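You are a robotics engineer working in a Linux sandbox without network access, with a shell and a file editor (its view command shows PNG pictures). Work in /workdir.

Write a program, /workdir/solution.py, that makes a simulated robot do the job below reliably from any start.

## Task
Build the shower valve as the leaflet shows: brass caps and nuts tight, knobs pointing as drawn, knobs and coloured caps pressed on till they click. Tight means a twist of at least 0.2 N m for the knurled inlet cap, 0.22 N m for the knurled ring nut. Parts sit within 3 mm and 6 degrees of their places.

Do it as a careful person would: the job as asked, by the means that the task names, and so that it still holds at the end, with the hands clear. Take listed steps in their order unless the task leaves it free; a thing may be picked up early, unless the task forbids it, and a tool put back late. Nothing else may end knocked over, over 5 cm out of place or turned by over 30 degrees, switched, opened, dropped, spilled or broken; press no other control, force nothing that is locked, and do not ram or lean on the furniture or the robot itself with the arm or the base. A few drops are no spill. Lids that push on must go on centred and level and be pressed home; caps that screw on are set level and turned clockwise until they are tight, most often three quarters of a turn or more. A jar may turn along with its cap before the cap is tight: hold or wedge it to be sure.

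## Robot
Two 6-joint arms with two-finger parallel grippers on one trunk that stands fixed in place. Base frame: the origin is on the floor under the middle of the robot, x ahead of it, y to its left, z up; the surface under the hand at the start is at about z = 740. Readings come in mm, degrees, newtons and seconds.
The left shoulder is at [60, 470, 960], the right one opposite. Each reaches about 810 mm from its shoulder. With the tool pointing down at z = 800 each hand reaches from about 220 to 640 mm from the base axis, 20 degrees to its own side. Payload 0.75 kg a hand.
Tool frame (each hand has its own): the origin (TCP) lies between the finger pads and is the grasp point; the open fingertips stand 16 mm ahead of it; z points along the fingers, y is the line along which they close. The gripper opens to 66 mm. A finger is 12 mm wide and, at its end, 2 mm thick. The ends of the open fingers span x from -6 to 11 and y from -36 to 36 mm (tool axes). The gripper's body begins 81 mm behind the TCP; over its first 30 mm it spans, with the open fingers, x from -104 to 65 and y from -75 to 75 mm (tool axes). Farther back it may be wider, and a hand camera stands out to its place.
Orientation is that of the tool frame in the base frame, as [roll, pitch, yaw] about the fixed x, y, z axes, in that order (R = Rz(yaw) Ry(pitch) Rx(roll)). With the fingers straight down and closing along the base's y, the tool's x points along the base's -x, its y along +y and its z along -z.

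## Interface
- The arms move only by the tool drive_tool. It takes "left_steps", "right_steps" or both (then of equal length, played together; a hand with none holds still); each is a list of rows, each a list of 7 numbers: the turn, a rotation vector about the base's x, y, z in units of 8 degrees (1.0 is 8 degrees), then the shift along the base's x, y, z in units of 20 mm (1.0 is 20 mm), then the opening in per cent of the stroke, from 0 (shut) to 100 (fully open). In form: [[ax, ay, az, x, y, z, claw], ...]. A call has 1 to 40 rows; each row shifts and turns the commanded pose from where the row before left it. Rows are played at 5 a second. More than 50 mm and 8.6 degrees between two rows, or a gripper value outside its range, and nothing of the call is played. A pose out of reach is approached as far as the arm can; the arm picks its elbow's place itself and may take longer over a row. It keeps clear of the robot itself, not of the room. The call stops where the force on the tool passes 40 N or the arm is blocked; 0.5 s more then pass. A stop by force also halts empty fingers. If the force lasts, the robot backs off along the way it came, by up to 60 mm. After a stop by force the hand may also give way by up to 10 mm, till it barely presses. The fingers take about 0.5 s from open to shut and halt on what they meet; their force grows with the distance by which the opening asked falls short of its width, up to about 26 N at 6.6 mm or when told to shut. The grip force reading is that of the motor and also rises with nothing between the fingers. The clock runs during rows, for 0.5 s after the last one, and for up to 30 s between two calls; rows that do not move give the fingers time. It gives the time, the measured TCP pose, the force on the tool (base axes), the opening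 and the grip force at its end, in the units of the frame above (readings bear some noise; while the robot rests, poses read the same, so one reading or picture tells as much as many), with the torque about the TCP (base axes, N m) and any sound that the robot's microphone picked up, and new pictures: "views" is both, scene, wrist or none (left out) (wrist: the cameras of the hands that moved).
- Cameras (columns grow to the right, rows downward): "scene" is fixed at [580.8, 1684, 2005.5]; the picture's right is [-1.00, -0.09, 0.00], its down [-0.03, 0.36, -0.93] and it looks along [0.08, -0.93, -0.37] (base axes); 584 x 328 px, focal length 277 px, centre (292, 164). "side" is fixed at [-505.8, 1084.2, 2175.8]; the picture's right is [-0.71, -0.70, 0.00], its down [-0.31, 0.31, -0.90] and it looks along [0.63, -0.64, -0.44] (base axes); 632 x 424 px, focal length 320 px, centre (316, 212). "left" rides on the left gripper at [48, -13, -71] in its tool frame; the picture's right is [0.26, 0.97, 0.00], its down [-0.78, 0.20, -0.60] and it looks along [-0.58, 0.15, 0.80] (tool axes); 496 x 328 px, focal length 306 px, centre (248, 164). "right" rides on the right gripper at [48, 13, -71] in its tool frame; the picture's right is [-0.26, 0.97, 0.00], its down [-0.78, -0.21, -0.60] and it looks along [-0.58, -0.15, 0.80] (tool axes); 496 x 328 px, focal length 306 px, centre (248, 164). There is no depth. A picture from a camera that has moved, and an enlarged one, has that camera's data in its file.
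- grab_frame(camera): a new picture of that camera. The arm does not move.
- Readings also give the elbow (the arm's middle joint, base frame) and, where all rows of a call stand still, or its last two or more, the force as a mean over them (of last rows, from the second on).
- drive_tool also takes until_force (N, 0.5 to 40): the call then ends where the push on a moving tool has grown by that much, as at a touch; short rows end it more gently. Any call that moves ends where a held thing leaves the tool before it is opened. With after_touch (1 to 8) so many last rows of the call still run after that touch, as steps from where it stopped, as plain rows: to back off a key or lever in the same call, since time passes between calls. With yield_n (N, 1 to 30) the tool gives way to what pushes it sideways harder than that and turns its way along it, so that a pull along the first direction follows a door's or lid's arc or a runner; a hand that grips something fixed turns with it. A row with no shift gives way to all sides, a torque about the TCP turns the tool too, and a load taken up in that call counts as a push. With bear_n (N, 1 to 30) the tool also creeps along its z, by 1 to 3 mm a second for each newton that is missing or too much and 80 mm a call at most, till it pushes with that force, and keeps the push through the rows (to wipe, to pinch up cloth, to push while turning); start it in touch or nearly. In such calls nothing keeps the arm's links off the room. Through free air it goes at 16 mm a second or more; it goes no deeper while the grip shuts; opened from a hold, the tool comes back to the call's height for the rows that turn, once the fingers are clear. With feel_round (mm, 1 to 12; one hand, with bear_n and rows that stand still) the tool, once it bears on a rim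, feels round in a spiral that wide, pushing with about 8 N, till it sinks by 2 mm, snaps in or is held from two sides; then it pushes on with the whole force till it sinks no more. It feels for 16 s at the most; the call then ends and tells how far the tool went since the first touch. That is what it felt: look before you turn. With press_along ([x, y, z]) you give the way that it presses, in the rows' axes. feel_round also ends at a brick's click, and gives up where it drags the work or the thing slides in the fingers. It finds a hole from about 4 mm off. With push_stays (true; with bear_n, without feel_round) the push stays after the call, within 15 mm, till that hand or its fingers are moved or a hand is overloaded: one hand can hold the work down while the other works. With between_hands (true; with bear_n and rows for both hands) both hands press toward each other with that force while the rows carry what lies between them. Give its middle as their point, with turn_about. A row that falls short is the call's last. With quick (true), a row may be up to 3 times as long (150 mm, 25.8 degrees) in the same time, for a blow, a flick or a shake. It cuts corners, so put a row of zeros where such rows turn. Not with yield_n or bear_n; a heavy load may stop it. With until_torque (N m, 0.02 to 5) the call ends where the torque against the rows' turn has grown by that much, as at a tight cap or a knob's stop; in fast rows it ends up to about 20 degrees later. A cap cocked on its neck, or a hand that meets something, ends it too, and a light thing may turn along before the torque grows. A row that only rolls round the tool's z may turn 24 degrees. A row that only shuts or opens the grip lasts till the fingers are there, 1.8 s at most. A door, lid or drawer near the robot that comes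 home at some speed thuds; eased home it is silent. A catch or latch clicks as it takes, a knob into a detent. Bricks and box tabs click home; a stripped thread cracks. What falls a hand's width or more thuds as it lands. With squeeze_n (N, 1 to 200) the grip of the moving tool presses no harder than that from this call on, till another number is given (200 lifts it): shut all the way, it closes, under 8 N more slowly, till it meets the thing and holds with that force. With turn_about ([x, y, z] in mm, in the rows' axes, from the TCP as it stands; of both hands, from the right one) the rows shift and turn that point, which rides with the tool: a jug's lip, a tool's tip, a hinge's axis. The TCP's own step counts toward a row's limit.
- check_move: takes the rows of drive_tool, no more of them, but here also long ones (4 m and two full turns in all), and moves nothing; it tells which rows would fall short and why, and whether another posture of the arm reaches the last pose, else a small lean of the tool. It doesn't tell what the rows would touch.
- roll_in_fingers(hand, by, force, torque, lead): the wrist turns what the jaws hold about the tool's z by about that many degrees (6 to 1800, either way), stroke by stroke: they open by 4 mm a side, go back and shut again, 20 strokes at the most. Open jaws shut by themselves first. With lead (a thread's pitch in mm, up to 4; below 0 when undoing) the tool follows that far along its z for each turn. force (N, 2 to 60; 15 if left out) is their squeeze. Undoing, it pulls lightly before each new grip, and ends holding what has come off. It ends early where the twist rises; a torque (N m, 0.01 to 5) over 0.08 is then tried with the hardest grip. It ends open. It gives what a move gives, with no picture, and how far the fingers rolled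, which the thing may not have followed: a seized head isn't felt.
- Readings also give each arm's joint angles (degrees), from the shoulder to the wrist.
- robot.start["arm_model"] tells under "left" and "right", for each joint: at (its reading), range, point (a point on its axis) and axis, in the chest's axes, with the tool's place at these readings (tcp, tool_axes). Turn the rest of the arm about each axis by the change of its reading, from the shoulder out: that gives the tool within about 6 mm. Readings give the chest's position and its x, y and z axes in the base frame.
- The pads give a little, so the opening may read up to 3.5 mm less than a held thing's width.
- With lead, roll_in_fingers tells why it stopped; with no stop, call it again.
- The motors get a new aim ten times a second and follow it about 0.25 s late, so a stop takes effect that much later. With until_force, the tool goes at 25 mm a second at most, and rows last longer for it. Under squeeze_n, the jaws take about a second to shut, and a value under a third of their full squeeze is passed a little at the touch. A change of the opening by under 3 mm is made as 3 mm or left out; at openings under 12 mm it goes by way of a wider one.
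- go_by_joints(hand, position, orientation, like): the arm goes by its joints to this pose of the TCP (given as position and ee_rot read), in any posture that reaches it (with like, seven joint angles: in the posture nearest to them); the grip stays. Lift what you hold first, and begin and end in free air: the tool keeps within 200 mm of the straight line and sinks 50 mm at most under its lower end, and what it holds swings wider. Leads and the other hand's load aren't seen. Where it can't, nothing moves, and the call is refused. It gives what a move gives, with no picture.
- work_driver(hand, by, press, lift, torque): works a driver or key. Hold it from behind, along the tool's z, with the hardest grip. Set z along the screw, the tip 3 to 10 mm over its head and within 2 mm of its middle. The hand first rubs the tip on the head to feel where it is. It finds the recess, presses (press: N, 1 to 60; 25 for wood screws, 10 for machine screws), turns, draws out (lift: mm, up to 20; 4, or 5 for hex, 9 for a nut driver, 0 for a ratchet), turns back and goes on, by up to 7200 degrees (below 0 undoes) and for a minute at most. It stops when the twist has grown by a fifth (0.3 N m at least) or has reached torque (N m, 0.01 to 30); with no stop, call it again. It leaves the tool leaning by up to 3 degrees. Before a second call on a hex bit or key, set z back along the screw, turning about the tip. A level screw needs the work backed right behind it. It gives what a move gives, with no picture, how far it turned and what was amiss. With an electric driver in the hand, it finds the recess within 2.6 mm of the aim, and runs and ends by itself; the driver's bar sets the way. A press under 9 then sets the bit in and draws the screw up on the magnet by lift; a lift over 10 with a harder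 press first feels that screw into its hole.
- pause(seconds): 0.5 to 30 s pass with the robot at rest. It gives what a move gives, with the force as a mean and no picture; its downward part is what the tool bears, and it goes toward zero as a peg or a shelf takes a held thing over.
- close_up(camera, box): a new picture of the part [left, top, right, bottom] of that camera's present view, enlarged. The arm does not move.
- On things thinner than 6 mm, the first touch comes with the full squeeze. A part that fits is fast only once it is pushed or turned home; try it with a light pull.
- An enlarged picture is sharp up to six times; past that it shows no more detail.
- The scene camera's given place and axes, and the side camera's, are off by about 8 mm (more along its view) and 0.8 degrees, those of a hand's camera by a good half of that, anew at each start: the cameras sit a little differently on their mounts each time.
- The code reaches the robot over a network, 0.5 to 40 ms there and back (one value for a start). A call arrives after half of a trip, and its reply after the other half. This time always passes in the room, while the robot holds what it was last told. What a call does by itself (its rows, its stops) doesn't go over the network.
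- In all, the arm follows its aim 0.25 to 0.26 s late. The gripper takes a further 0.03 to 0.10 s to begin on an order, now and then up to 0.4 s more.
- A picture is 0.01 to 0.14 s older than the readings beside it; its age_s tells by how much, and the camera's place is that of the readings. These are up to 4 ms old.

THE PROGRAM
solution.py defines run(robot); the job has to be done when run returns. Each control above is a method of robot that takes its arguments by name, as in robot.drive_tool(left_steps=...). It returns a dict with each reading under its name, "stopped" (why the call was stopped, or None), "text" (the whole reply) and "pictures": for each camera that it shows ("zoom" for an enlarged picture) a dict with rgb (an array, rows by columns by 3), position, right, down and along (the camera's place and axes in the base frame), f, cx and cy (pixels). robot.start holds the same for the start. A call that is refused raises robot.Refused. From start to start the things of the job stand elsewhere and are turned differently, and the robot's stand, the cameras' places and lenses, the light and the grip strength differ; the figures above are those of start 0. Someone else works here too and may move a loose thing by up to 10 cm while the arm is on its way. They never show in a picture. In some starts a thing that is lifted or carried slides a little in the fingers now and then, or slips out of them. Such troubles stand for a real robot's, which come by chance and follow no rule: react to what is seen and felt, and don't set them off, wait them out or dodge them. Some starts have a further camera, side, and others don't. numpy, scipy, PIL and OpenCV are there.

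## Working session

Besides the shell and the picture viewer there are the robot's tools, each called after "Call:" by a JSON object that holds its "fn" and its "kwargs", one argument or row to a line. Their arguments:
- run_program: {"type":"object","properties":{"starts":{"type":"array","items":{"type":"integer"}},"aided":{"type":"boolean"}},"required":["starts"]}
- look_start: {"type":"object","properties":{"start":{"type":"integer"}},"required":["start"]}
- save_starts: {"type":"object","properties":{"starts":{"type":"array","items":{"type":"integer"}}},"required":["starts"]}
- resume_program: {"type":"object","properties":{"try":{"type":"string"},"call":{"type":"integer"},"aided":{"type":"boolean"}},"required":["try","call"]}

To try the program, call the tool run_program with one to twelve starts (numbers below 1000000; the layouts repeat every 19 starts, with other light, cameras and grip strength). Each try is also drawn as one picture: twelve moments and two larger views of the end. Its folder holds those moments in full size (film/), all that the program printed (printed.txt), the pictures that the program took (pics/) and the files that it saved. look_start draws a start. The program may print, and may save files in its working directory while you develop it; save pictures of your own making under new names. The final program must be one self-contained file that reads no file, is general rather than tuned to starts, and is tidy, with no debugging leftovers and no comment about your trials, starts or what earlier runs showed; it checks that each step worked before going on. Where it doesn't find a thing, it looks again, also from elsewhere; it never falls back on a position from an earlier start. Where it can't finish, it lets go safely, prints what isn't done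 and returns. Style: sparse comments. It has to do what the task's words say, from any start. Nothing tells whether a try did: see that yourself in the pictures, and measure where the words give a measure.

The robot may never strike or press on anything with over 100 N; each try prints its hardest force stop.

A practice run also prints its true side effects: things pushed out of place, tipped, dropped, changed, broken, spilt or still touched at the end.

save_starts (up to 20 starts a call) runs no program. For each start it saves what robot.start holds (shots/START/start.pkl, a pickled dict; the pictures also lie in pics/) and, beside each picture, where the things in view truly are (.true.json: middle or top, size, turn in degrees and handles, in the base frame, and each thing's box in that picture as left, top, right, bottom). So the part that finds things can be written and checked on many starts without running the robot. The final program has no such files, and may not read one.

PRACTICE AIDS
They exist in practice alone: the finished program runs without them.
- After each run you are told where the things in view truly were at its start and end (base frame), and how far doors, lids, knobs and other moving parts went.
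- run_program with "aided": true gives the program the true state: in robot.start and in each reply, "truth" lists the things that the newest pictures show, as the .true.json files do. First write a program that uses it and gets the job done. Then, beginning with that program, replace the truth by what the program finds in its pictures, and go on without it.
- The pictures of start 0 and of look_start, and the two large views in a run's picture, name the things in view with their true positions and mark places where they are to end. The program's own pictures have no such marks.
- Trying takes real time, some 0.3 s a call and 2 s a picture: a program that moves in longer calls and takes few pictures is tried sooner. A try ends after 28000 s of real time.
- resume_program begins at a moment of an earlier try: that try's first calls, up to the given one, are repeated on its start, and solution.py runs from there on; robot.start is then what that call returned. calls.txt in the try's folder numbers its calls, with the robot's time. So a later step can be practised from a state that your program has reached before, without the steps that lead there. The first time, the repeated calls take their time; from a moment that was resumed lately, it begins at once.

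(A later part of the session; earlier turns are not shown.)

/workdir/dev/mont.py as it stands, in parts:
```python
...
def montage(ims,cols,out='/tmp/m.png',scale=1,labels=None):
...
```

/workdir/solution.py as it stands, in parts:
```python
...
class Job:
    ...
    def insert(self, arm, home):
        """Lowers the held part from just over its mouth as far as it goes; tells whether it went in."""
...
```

View /tmp/m.png

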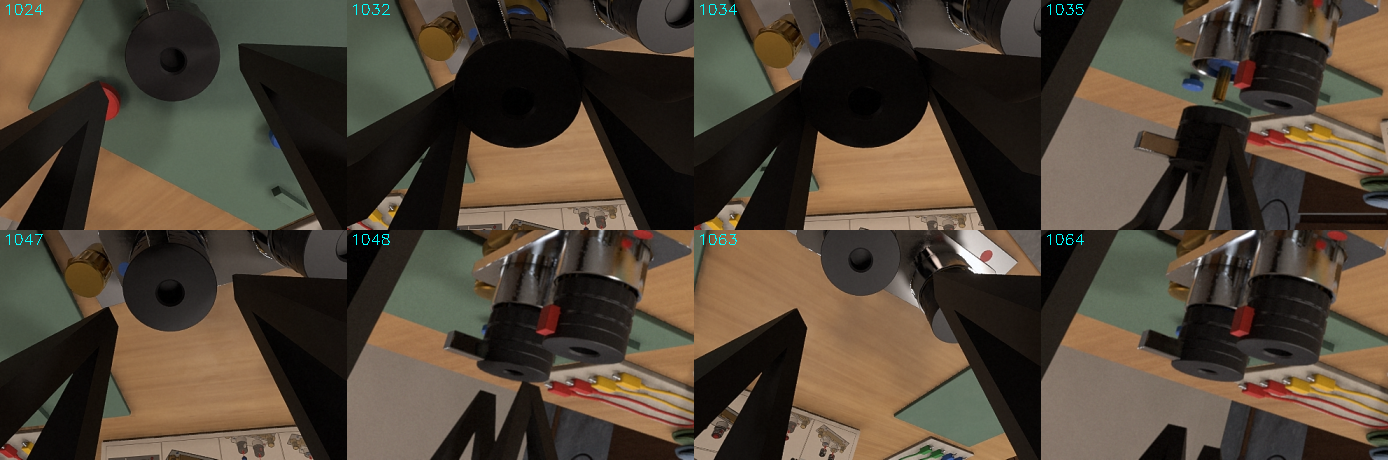

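Call:
{"fn": "run_program", "kwargs": {
  "starts": [248,251,252,253,254,257,259,262]
}}

```text
start 248: the program ran to its end; ended at 1582 s after 1191 calls; force stops 0; side effects: none; picture: runs/082_start248/film.png
truly, at the start (base frame, mm): shower valve body middle [465.0, -25.0, 770.0], turned 76.0 degrees; check valve insert middle [412.0, 201.0, 760.0], turned -62.0 degrees; chrome sleeve middle [330.0, -223.0, 770.0], turned 28.0 degrees; check valve insert middle [329.0, 164.0, 760.0], turned -58.0 degrees; chrome sleeve middle [364.0, -467.0, 770.0], turned -83.0 degrees; thermostat cartridge middle [449.0, 289.0, 780.0], turned 9.0 degrees; flow cartridge middle [505.0, 272.0, 780.0], turned -90.0 degrees; stop ring middle [416.0, 141.0, 750.0], turned 105.0 degrees; cover plate middle [503.0, -342.0, 760.0], turned -90.0 degrees; knurled inlet cap middle [306.0, 232.0, 760.0], turned -103.0 degrees; knurled inlet cap middle [480.0, 191.0, 760.0], turned -113.0 degrees; knurled ring nut middle [300.0, 331.0, 756.0], turned 176.0 degrees; knurled ring nut middle [519.0, 332.0, 756.0], turned 122.0 degrees; temperature knob middle [459.0, -463.0, 764.0], turned -168.0 degrees; lever knob middle [400.0, -350.0, 764.0], turned -130.0 degrees; index cap middle [486.0, -219.0, 755.0], turned 93.0 degrees
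truly, at the end (base frame, mm): shower valve body middle [370.0, -123.0, 770.0], turned 10.0 degrees; check valve insert middle [471.0, -110.0, 778.0], turned -122.0 degrees; chrome sleeve middle [334.0, -134.0, 797.0], turned 40.0 degrees; check valve insert middle [270.0, -147.0, 778.0], turned -89.0 degrees; chrome sleeve middle [409.0, -121.0, 797.0], turned -49.0 degrees; thermostat cartridge middle [333.0, -135.0, 807.0], turned 9.0 degrees; flow cartridge middle [409.0, -121.0, 807.0], turned 8.0 degrees; stop ring middle [333.0, -134.0, 823.0], turned 127.0 degrees; cover plate middle [372.0, -128.0, 792.0], turned 10.0 degrees; knurled inlet cap middle [270.0, -146.0, 782.0], turned 177.0 degrees; knurled inlet cap middle [471.0, -109.0, 782.0], turned -161.0 degrees; knurled ring nut middle [333.0, -135.0, 800.0], turned 112.0 degrees; knurled ring nut middle [408.0, -121.0, 800.0], turned -5.0 degrees; temperature knob middle [334.0, -137.0, 837.0], turned 10.0 degrees; lever knob middle [411.0, -132.0, 837.0], turned 11.0 degrees; index cap middle [333.0, -135.0, 853.0], turned 112.0 degrees
Trying again: the check valve is no longer where it was
The shower valve is built.

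start 251: the program ran to its end; ended at 1487 s after 1070 calls; force stops 0; side effects: none; picture: runs/082_start251/film.png
truly, at the start (base frame, mm): shower valve body middle [480.0, -9.0, 770.0], turned 127.0 degrees; check valve insert middle [453.0, 221.0, 760.0], turned -8.0 degrees; chrome sleeve middle [431.0, -214.0, 770.0], turned -73.0 degrees; check valve insert middle [527.0, 381.0, 760.0], turned 164.0 degrees; chrome sleeve middle [551.0, -200.0, 767.0], turned -49.0 degrees; thermostat cartridge middle [515.0, 325.0, 780.0], turned -12.0 degrees; flow cartridge middle [306.0, 169.0, 780.0], turned -5.0 degrees; stop ring middle [384.0, 225.0, 753.0], turned 120.0 degrees; cover plate middle [520.0, -335.0, 760.0], turned -90.0 degrees; knurled inlet cap middle [313.0, 255.0, 760.0], turned 125.0 degrees; knurled inlet cap middle [558.0, 241.0, 756.0], turned 160.0 degrees; knurled ring nut middle [343.0, 328.0, 756.0], turned -69.0 degrees; knurled ring nut middle [373.0, 399.0, 753.0], turned -79.0 degrees; temperature knob middle [361.0, -274.0, 764.0], turned 83.0 degrees; lever knob middle [310.0, -375.0, 764.0], turned -146.0 degrees; index cap middle [329.0, -454.0, 755.0], turned 40.0 degrees
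truly, at the end (base frame, mm): shower valve body middle [374.0, -93.0, 770.0], turned 149.0 degrees; chrome sleeve middle [409.0, -109.0, 797.0], turned -68.0 degrees; chrome sleeve middle [344.0, -70.0, 797.0], turned -36.0 degrees; thermostat cartridge middle [409.0, -109.0, 807.0], turned 147.0 degrees; flow cartridge middle [344.0, -70.0, 807.0], turned 150.0 degrees; stop ring middle [409.0, -108.0, 823.0], turned 80.0 degrees; cover plate middle [377.0, -90.0, 792.0], turned 149.0 degrees; knurled inlet cap middle [464.0, -142.0, 782.0], turned 17.0 degrees; knurled inlet cap middle [289.0, -37.0, 782.0], turned 65.0 degrees; knurled ring nut middle [409.0, -109.0, 800.0], turned -113.0 degrees; knurled ring nut middle [344.0, -70.0, 800.0], turned 157.0 degrees; temperature knob middle [410.0, -107.0, 837.0], turned 149.0 degrees; lever knob middle [350.0, -61.0, 837.0], turned 149.0 degrees; index cap middle [409.0, -109.0, 853.0], turned 79.0 degrees; index cap middle [344.0, -70.0, 853.0], turned 128.0 degrees; valve trim board middle [430.0, -332.0, 748.0], turned -91.0 degrees
The shower valve is built.

start 252: the program ran to its end; ended at 1656 s after 1265 calls; force stops 0; side effects: none; picture: runs/082_start252/film.png
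truly, at the start (base frame, mm): shower valve body middle [413.0, -16.0, 770.0], turned -27.0 degrees; check valve insert middle [273.0, 390.0, 747.0], turned -89.0 degrees; chrome sleeve middle [450.0, -198.0, 768.0], turned -56.0 degrees; check valve insert middle [342.0, 228.0, 760.0], turned -147.0 degrees; chrome sleeve middle [397.0, -306.0, 770.0], turned -176.0 degrees; thermostat cartridge middle [554.0, 380.0, 780.0], turned -88.0 degrees; flow cartridge middle [561.0, 273.0, 780.0], turned 1.0 degrees; stop ring middle [533.0, 152.0, 753.0], turned 127.0 degrees; cover plate middle [507.0, -330.0, 760.0], turned -85.0 degrees; knurled inlet cap middle [383.0, 154.0, 760.0], turned -50.0 degrees; knurled inlet cap middle [273.0, 267.0, 754.0], turned -178.0 degrees; knurled ring nut middle [445.0, 354.0, 756.0], turned -88.0 degrees; knurled ring nut middle [316.0, 179.0, 756.0], turned -85.0 degrees; temperature knob middle [331.0, -265.0, 764.0], turned -85.0 degrees; lever knob middle [329.0, -346.0, 764.0], turned -85.0 degrees; valve parts board middle [430.0, 275.0, 744.0], turned -90.0 degrees
truly, at the end (base frame, mm): shower valve body middle [357.0, -111.0, 770.0], turned 28.0 degrees; chrome sleeve middle [392.0, -97.0, 797.0], turned -64.0 degrees; check valve insert middle [269.0, -162.0, 778.0], turned -157.0 degrees; chrome sleeve middle [325.0, -133.0, 797.0], turned -144.0 degrees; thermostat cartridge middle [326.0, -132.0, 807.0], turned 28.0 degrees; flow cartridge middle [393.0, -97.0, 807.0], turned 27.0 degrees; stop ring middle [326.0, -132.0, 823.0], turned 120.0 degrees; cover plate middle [359.0, -116.0, 792.0], turned 28.0 degrees; knurled inlet cap middle [269.0, -162.0, 782.0], turned -127.0 degrees; knurled inlet cap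 middle [449.0, -67.0, 782.0], turned -150.0 degrees; knurled ring nut middle [326.0, -132.0, 800.0], turned -130.0 degrees; knurled ring nut middle [393.0, -97.0, 800.0], turned -90.0 degrees; temperature knob middle [327.0, -135.0, 837.0], turned 28.0 degrees; lever knob middle [398.0, -106.0, 837.0], turned 28.0 degrees; index cap middle [326.0, -132.0, 853.0], turned 46.0 degrees; index cap middle [393.0, -97.0, 853.0], turned 29.0 degrees
The shower valve is built.

start 253: the program ran to its end; ended at 1802 s after 1326 calls; force stops 0; side effects: none; picture: runs/082_start253/film.png
truly, at the start (base frame, mm): shower valve body middle [493.0, 65.0, 770.0], turned -119.0 degrees; check valve insert middle [349.0, 367.0, 760.0], turned 77.0 degrees; chrome sleeve middle [465.0, -122.0, 770.0], turned -162.0 degrees; chrome sleeve middle [431.0, -245.0, 770.0], turned -89.0 degrees; thermostat cartridge middle [554.0, 375.0, 780.0], turned 93.0 degrees; flow cartridge middle [468.0, 201.0, 755.0], turned -18.0 degrees; stop ring middle [449.0, 383.0, 753.0], turned -145.0 degrees; cover plate middle [521.0, -244.0, 760.0], turned -89.0 degrees; knurled inlet cap middle [398.0, 321.0, 760.0], turned -112.0 degrees; knurled inlet cap middle [574.0, 511.0, 758.0], turned -25.0 degrees; knurled ring nut middle [384.0, 498.0, 756.0], turned 137.0 degrees; knurled ring nut middle [561.0, 258.0, 753.0], turned -173.0 degrees; temperature knob middle [546.0, -125.0, 764.0], turned -12.0 degrees; lever knob middle [343.0, -246.0, 764.0], turned -89.0 degrees; index cap middle [439.0, -345.0, 755.0], turned 72.0 degrees; valve trim board middle [431.0, -245.0, 748.0], turned -89.0 degrees
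truly, at the end (base frame, mm): shower valve body middle [402.0, -53.0, 770.0], turned 179.0 degrees; chrome sleeve middle [363.0, -48.0, 797.0], turned -163.0 degrees; chrome sleeve middle [439.0, -49.0, 797.0], turned -72.0 degrees; thermostat cartridge middle [440.0, -49.0, 807.0], turned -180.0 degrees; flow cartridge middle [364.0, -48.0, 807.0], turned 179.0 degrees; stop ring middle [439.0, -48.0, 823.0], turned 149.0 degrees; cover plate middle [401.0, -48.0, 792.0], turned 179.0 degrees; knurled inlet cap middle [504.0, -50.0, 782.0], turned 140.0 degrees; knurled inlet cap middle [300.0, -47.0, 782.0], turned 82.0 degrees; knurled ring nut middle [440.0, -49.0, 800.0], turned 30.0 degrees; knurled ring nut middle [364.0, -48.0, 800.0], turned 160.0 degrees; temperature knob middle [440.0, -46.0, 837.0], turned 179.0 degrees; lever knob middle [364.0, -37.0, 837.0], turned 180.0 degrees; index cap middle [440.0, -49.0, 853.0], turned 79.0 degrees; index cap middle [364.0, -48.0, 853.0], turned 109.0 degrees; valve parts board middle [431.0, 383.0, 744.0], turned -88.0 degrees
The shower valve is built.

start 254: the program ran to its end; ended at 1791 s after 1339 calls; force stops 0; side effects: none; picture: runs/082_start254/film.png
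truly, at the start (base frame, mm): shower valve body middle [437.0, -52.0, 770.0], turned -36.0 degrees; check valve insert middle [392.0, 267.0, 760.0], turned -4.0 degrees; chrome sleeve middle [434.0, -464.0, 770.0], turned 6.0 degrees; chrome sleeve middle [416.0, -319.0, 770.0], turned 50.0 degrees; thermostat cartridge middle [470.0, 385.0, 780.0], turned 137.0 degrees; flow cartridge middle [415.0, 155.0, 780.0], turned 77.0 degrees; stop ring middle [554.0, 305.0, 753.0], turned -32.0 degrees; cover plate middle [517.0, -364.0, 760.0], turned -90.0 degrees; knurled inlet cap middle [360.0, 127.0, 754.0], turned 10.0 degrees; knurled inlet cap middle [484.0, 268.0, 760.0], turned 12.0 degrees; knurled ring nut middle [335.0, 352.0, 756.0], turned 44.0 degrees; knurled ring nut middle [311.0, 283.0, 756.0], turned 36.0 degrees; temperature knob middle [295.0, -258.0, 764.0], turned -169.0 degrees; lever knob middle [338.0, -364.0, 764.0], turned -90.0 degrees; index cap middle [375.0, -419.0, 755.0], turned 83.0 degrees; index cap middle [399.0, -259.0, 755.0], turned 139.0 degrees
truly, at the end (base frame, mm): shower valve body middle [363.0, -116.0, 770.0], turned 31.0 degrees; check valve insert middle [278.0, -173.0, 778.0], turned -38.0 degrees; chrome sleeve middle [397.0, -100.0, 797.0], turned 52.0 degrees; chrome sleeve middle [332.0, -140.0, 797.0], turned 76.0 degrees; thermostat cartridge middle [333.0, -140.0, 807.0], turned 31.0 degrees; flow cartridge middle [397.0, -100.0, 807.0], turned 32.0 degrees; cover plate middle [364.0, -120.0, 792.0], turned 31.0 degrees; knurled inlet cap middle [452.0, -67.0, 782.0], turned -52.0 degrees; knurled inlet cap middle [278.0, -173.0, 782.0], turned -61.0 degrees; temperature knob middle [334.0, -142.0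, 837.0], turned 31.0 degrees; lever knob middle [403.0, -109.0, 837.0], turned 32.0 degrees; index cap middle [333.0, -140.0, 853.0], turned 123.0 degrees; index cap middle [397.0, -100.0, 853.0], turned 163.0 degrees; valve trim board middle [427.0, -364.0, 748.0], turned -90.0 degrees; valve parts board middle [431.0, 277.0, 744.0], turned -90.0 degrees; red plug middle [624.0, -451.0, 754.0], turned -90.0 degrees
The shower valve is built.

start 257: the program ran to its end; ended at 1614 s after 1167 calls; force stops 0; side effects: none; picture: runs/082_start257/film.png
truly, at the start (base frame, mm): shower valve body middle [422.0, 48.0, 770.0], turned -168.0 degrees; chrome sleeve middle [288.0, -192.0, 770.0], turned 106.0 degrees; chrome sleeve middle [365.0, -247.0, 770.0], turned -79.0 degrees; thermostat cartridge middle [506.0, 375.0, 780.0], turned -48.0 degrees; flow cartridge middle [487.0, 511.0, 754.0], turned 55.0 degrees; stop ring middle [402.0, 390.0, 753.0], turned 87.0 degrees; cover plate middle [470.0, -285.0, 760.0], turned -90.0 degrees; knurled inlet cap middle [220.0, 308.0, 754.0], turned -173.0 degrees; knurled inlet cap middle [503.0, 218.0, 760.0], turned -172.0 degrees; knurled ring nut middle [359.0, 285.0, 756.0], turned 98.0 degrees; knurled ring nut middle [376.0, 213.0, 756.0], turned -59.0 degrees; temperature knob middle [352.0, -424.0, 761.0], turned -22.0 degrees; lever knob middle [291.0, -285.0, 764.0], turned -90.0 degrees; valve parts board middle [380.0, 325.0, 744.0], turned -90.0 degrees; blue plug middle [572.0, 441.0, 754.0], turned -90.0 degrees; blue plug middle [572.0, 483.0, 754.0], turned -90.0 degrees
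truly, at the end (base frame, mm): shower valve body middle [332.0, -84.0, 770.0], turned -175.0 degrees; chrome sleeve middle [369.0, -77.0, 797.0], turned 107.0 degrees; chrome sleeve middle [293.0, -83.0, 797.0], turned -52.0 degrees; thermostat cartridge middle [370.0, -77.0, 807.0], turned -176.0 degrees; flow cartridge middle [294.0, -83.0, 807.0], turned -175.0 degrees; stop ring middle [370.0, -77.0, 823.0], turned 35.0 degrees; cover plate middle [331.0, -81.0, 792.0], turned -175.0 degrees; knurled inlet cap middle [230.0, -88.0, 782.0], turned -6.0 degrees; knurled inlet cap middle [434.0, -71.0, 782.0], turned 127.0 degrees; temperature knob middle [370.0, -74.0, 837.0], turned -175.0 degrees; lever knob middle [293.0, -72.0, 837.0], turned -175.0 degrees; index cap middle [370.0, -77.0, 853.0], turned -27.0 degrees; index cap middle [294.0, -83.0, 853.0], turned -98.0 degrees; valve parts board middle [380.0, 325.0, 744.0], turned -90.0 degrees; valve trim board middle [379.0, -286.0, 748.0], turned -90.0 degrees; blue plug middle [572.0, 441.0, 754.0], turned -90.0 degrees
Trying again: the stop ring is no longer where it was
The shower valve is built.

start 259: the program ran to its end; ended at 1462 s after 1072 calls; force stops 0; side effects: none; picture: runs/082_start259/film.png
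truly, at the start (base frame, mm): shower valve body middle [371.0, -149.0, 770.0], turned -179.0 degrees; check valve insert middle [473.0, 146.0, 760.0], turned 99.0 degrees; chrome sleeve middle [267.0, -311.0, 770.0], turned -82.0 degrees; chrome sleeve middle [267.0, -504.0, 770.0], turned -49.0 degrees; thermostat cartridge middle [500.0, 310.0, 780.0], turned 54.0 degrees; flow cartridge middle [247.0, 135.0, 780.0], turned -70.0 degrees; stop ring middle [470.0, 226.0, 753.0], turned -80.0 degrees; cover plate middle [463.0, -398.0, 760.0], turned -85.0 degrees; knurled inlet cap middle [324.0, 349.0, 760.0], turned 53.0 degrees; knurled inlet cap middle [510.0, 256.0, 760.0], turned 180.0 degrees; knurled ring nut middle [392.0, 317.0, 756.0], turned 79.0 degrees; knurled ring nut middle [322.0, 132.0, 756.0], turned 99.0 degrees; temperature knob middle [293.0, -387.0, 764.0], turned -6.0 degrees; lever knob middle [398.0, -484.0, 764.0], turned 13.0 degrees; index cap middle [369.0, -297.0, 755.0], turned -40.0 degrees; index cap middle [383.0, -344.0, 755.0], turned -76.0 degrees
truly, at the end (base frame, mm): shower valve body middle [325.0, -92.0, 770.0], turned 152.0 degrees; chrome sleeve middle [293.0, -70.0, 797.0], turned -56.0 degrees; chrome sleeve middle [360.0, -106.0, 797.0], turned 6.0 degrees; thermostat cartridge middle [360.0, -106.0, 807.0], turned 151.0 degrees; flow cartridge middle [293.0, -70.0, 807.0], turned 151.0 degrees; stop ring middle [360.0, -106.0, 823.0], turned -132.0 degrees; cover plate middle [328.0, -88.0, 792.0], turned 152.0 degrees; knurled inlet cap middle [417.0, -136.0, 782.0], turned -14.0 degrees; knurled inlet cap middle [237.0, -40.0, 782.0], turned 128.0 degrees; knurled ring nut middle [360.0, -106.0, 800.0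], turned 16.0 degrees; knurled ring nut middle [293.0, -70.0, 800.0], turned 12.0 degrees; temperature knob middle [362.0, -104.0, 837.0], turned 151.0 degrees; lever knob middle [298.0, -61.0, 837.0], turned 150.0 degrees; index cap middle [360.0, -106.0, 853.0], turned -27.0 degrees; index cap middle [293.0, -70.0, 853.0], turned -30.0 degrees; valve trim board middle [373.0, -405.0, 748.0], turned -85.0 degrees
The shower valve is built.

start 262: the program ran to its end; ended at 1638 s after 1181 calls; force stops 0; side effects: none; picture: runs/082_start262/film.png
truly, at the start (base frame, mm): shower valve body middle [497.0, -20.0, 770.0], turned -108.0 degrees; check valve insert middle [429.0, 349.0, 760.0], turned -68.0 degrees; chrome sleeve middle [461.0, -222.0, 768.0], turned 163.0 degrees; chrome sleeve middle [441.0, -415.0, 770.0], turned -141.0 degrees; thermostat cartridge middle [319.0, 166.0, 780.0], turned 46.0 degrees; flow cartridge middle [522.0, 191.0, 780.0], turned -31.0 degrees; stop ring middle [553.0, 263.0, 753.0], turned 133.0 degrees; cover plate middle [522.0, -358.0, 760.0], turned -90.0 degrees; knurled inlet cap middle [384.0, 187.0, 760.0], turned 83.0 degrees; knurled inlet cap middle [349.0, 256.0, 760.0], turned -2.0 degrees; knurled ring nut middle [419.0, 403.0, 753.0], turned -139.0 degrees; knurled ring nut middle [442.0, 249.0, 756.0], turned 120.0 degrees; temperature knob middle [393.0, -226.0, 763.0], turned -12.0 degrees; lever knob middle [343.0, -357.0, 764.0], turned -90.0 degrees; index cap middle [408.0, -326.0, 755.0], turned 78.0 degrees; valve parts board middle [423.0, 267.0, 744.0], turned -87.0 degrees
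truly, at the end (base frame, mm): shower valve body middle [375.0, -93.0, 770.0], turned 146.0 degrees; chrome sleeve middle [346.0, -68.0, 797.0], turned 174.0 degrees; chrome sleeve middle [409.0, -111.0, 797.0], turned -102.0 degrees; thermostat cartridge middle [409.0, -111.0, 807.0], turned 149.0 degrees; flow cartridge middle [346.0, -68.0, 807.0], turned 146.0 degrees; stop ring middle [409.0, -110.0, 823.0], turned 72.0 degrees; cover plate middle [376.0, -90.0, 792.0], turned 146.0 degrees; knurled inlet cap middle [293.0, -32.0, 782.0], turned -3.0 degrees; knurled inlet cap middle [462.0, -146.0, 782.0], turned -161.0 degrees; knurled ring nut middle [346.0, -68.0, 800.0], turned 94.0 degrees; knurled ring nut middle [409.0, -110.0, 800.0], turned 59.0 degrees; temperature knob middle [411.0, -109.0, 837.0], turned 146.0 degrees; lever knob middle [352.0, -59.0, 837.0], turned 146.0 degrees; index cap middle [409.0, -111.0, 853.0], turned 99.0 degrees; index cap middle [346.0, -68.0, 853.0], turned 25.0 degrees; valve trim board middle [432.0, -358.0, 748.0], turned -90.0 degrees
Trying again: a part slipped out of the fingers
The shower valve is built.
```

```bash
cd /workdir; cmp solution.py /tmp/tidy_078.py && cmp solution.py runs/082_start262/solution.py && echo "same as tested"; grep -n "^import\|^from\|open(\|pickle\|truth\|note(\|show(" solution.py; grep -n "#" solution.py | cut -c1-140; sed -n 1,14p solution.py; cat runs/080_*/printed.txt runs/082_*/printed.txt | sort | uniq -c; cd dev; OPENBLAS_NUM_THREADS=1 python - <<'E'
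import cv2,glob,os,sys
sys.path.insert(0,'.')
from mont import montage
ims=[];labs=[]
for s in (248,251,252,253,254,257,259,262):
    fs=sorted((int(os.path.basename(f).split('_')[0]),f) for f in glob.glob(f'/workdir/runs/082_start{s}/pics/*.png'))
    for c,f in fs[-2:]:ims.append(cv2.imread(f)[...,::-1]);labs.append(f'{s}')
montage(ims,4,scale=0.7,labels=labs)
E
```

```text
same as tested
2:import cv2
3:import numpy as np
4:from scipy.optimize import linear_sum_assignment
5:from scipy.spatial.transform import Rotation
7:# ---------------------------------------------------------------- geometry
80:# -------------------------------------------------------------- kinematics
124:# ------------------------------------------------------------------ motion
380:# ---------------------------------------------------------------- pictures
524:# ------------------------------------------------------------------ models
807:# ------------------------------------------------------------------ things
985:# --------------------------------------------------------------- searching
1190:# ------------------------------------------------------------- calibration
1302:# --------------------------------------------------------------- the bench
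1554:# ---------------------------------------------------------------- planning
1809:# ----------------------------------------------------------------- the job
1812:# The cover plate lies on its pins, or hangs on the sleeves with one end or both.
1815:# A finger that comes down on its overhanging edge levers it up over the ends of the board's ribs.
1898:        # A plate that the light touch misses has tipped, and a squeeze would flip it.
2069:        # A fit that has sunk below the part's seat shows only the body's own brass.
2270:    # A cartridge gets down this far only with its key in the slot.
"""Builds the shower valve with both arms, guided by the two hand cameras."""
import cv2
import numpy as np
from scipy.optimize import linear_sum_assignment
from scipy.spatial.transform import Rotation

# ---------------------------------------------------------------- geometry

X, Y, Z = np.eye(3)
DOWN = np.diag([-1.0, 1.0, -1.0])
DEG = np.pi / 180
norm = np.linalg.norm


     16 The shower valve is built.
      3 Trying again: a part slipped out of the fingers
      1 Trying again: the check valve is no longer where it was
      2 Trying again: the inlet cap is no longer where it was
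      1 Trying again: the sleeve is no longer where it was
      1 Trying again: the stop ring is no longer where it was
```

View /tmp/m.png

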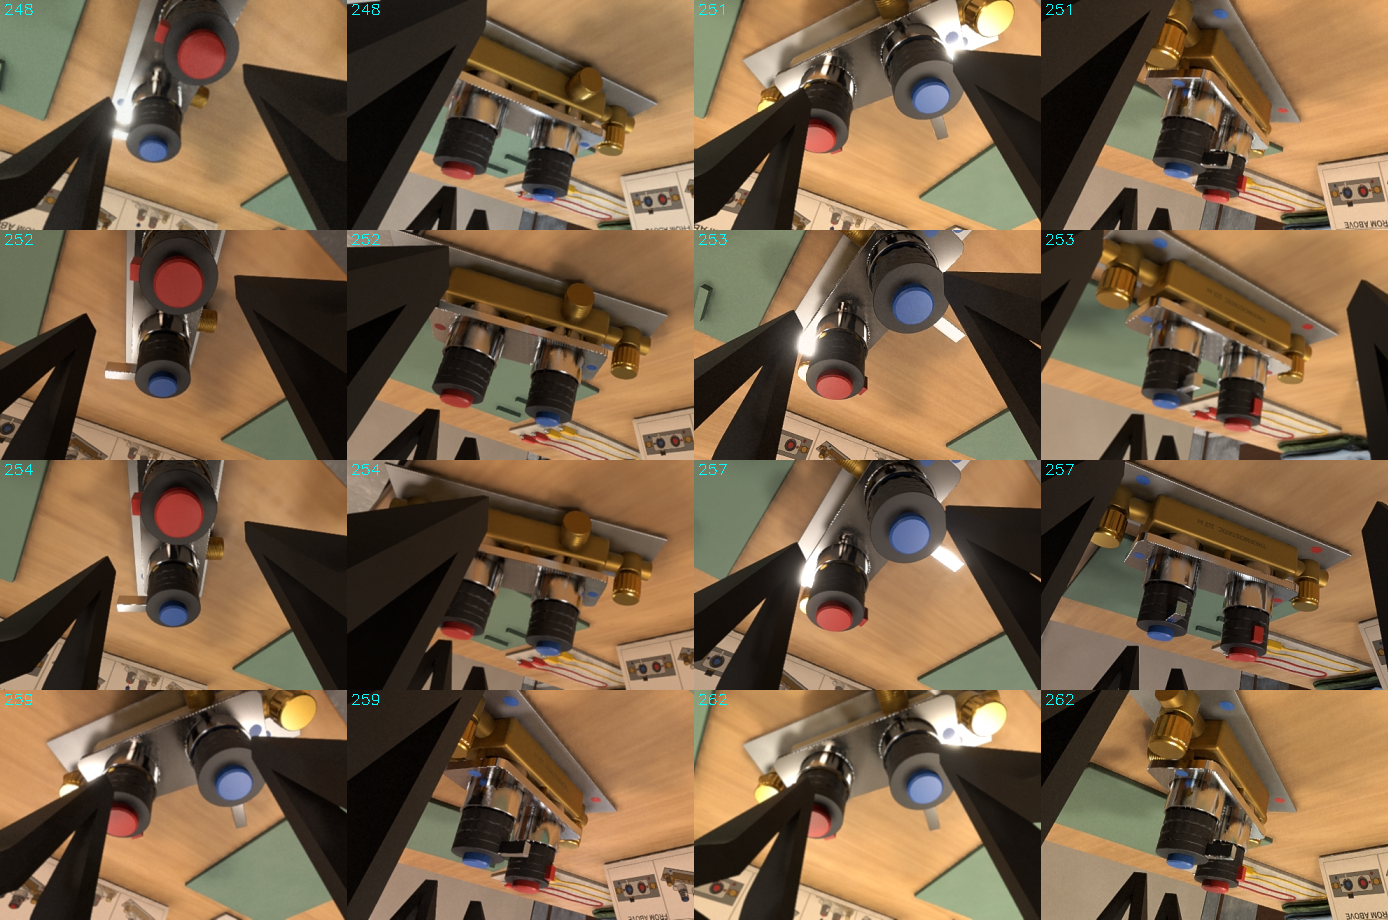

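```bash
cd /workdir && cmp solution.py /tmp/tidy_078.py && echo identical && python3 -m py_compile solution.py && echo compiles && wc -l solution.py && grep -nE "open\(|pickle|np\.load|imread|imwrite|truth" solution.py | head
```

```text
identical
compiles
2287 solution.py
```

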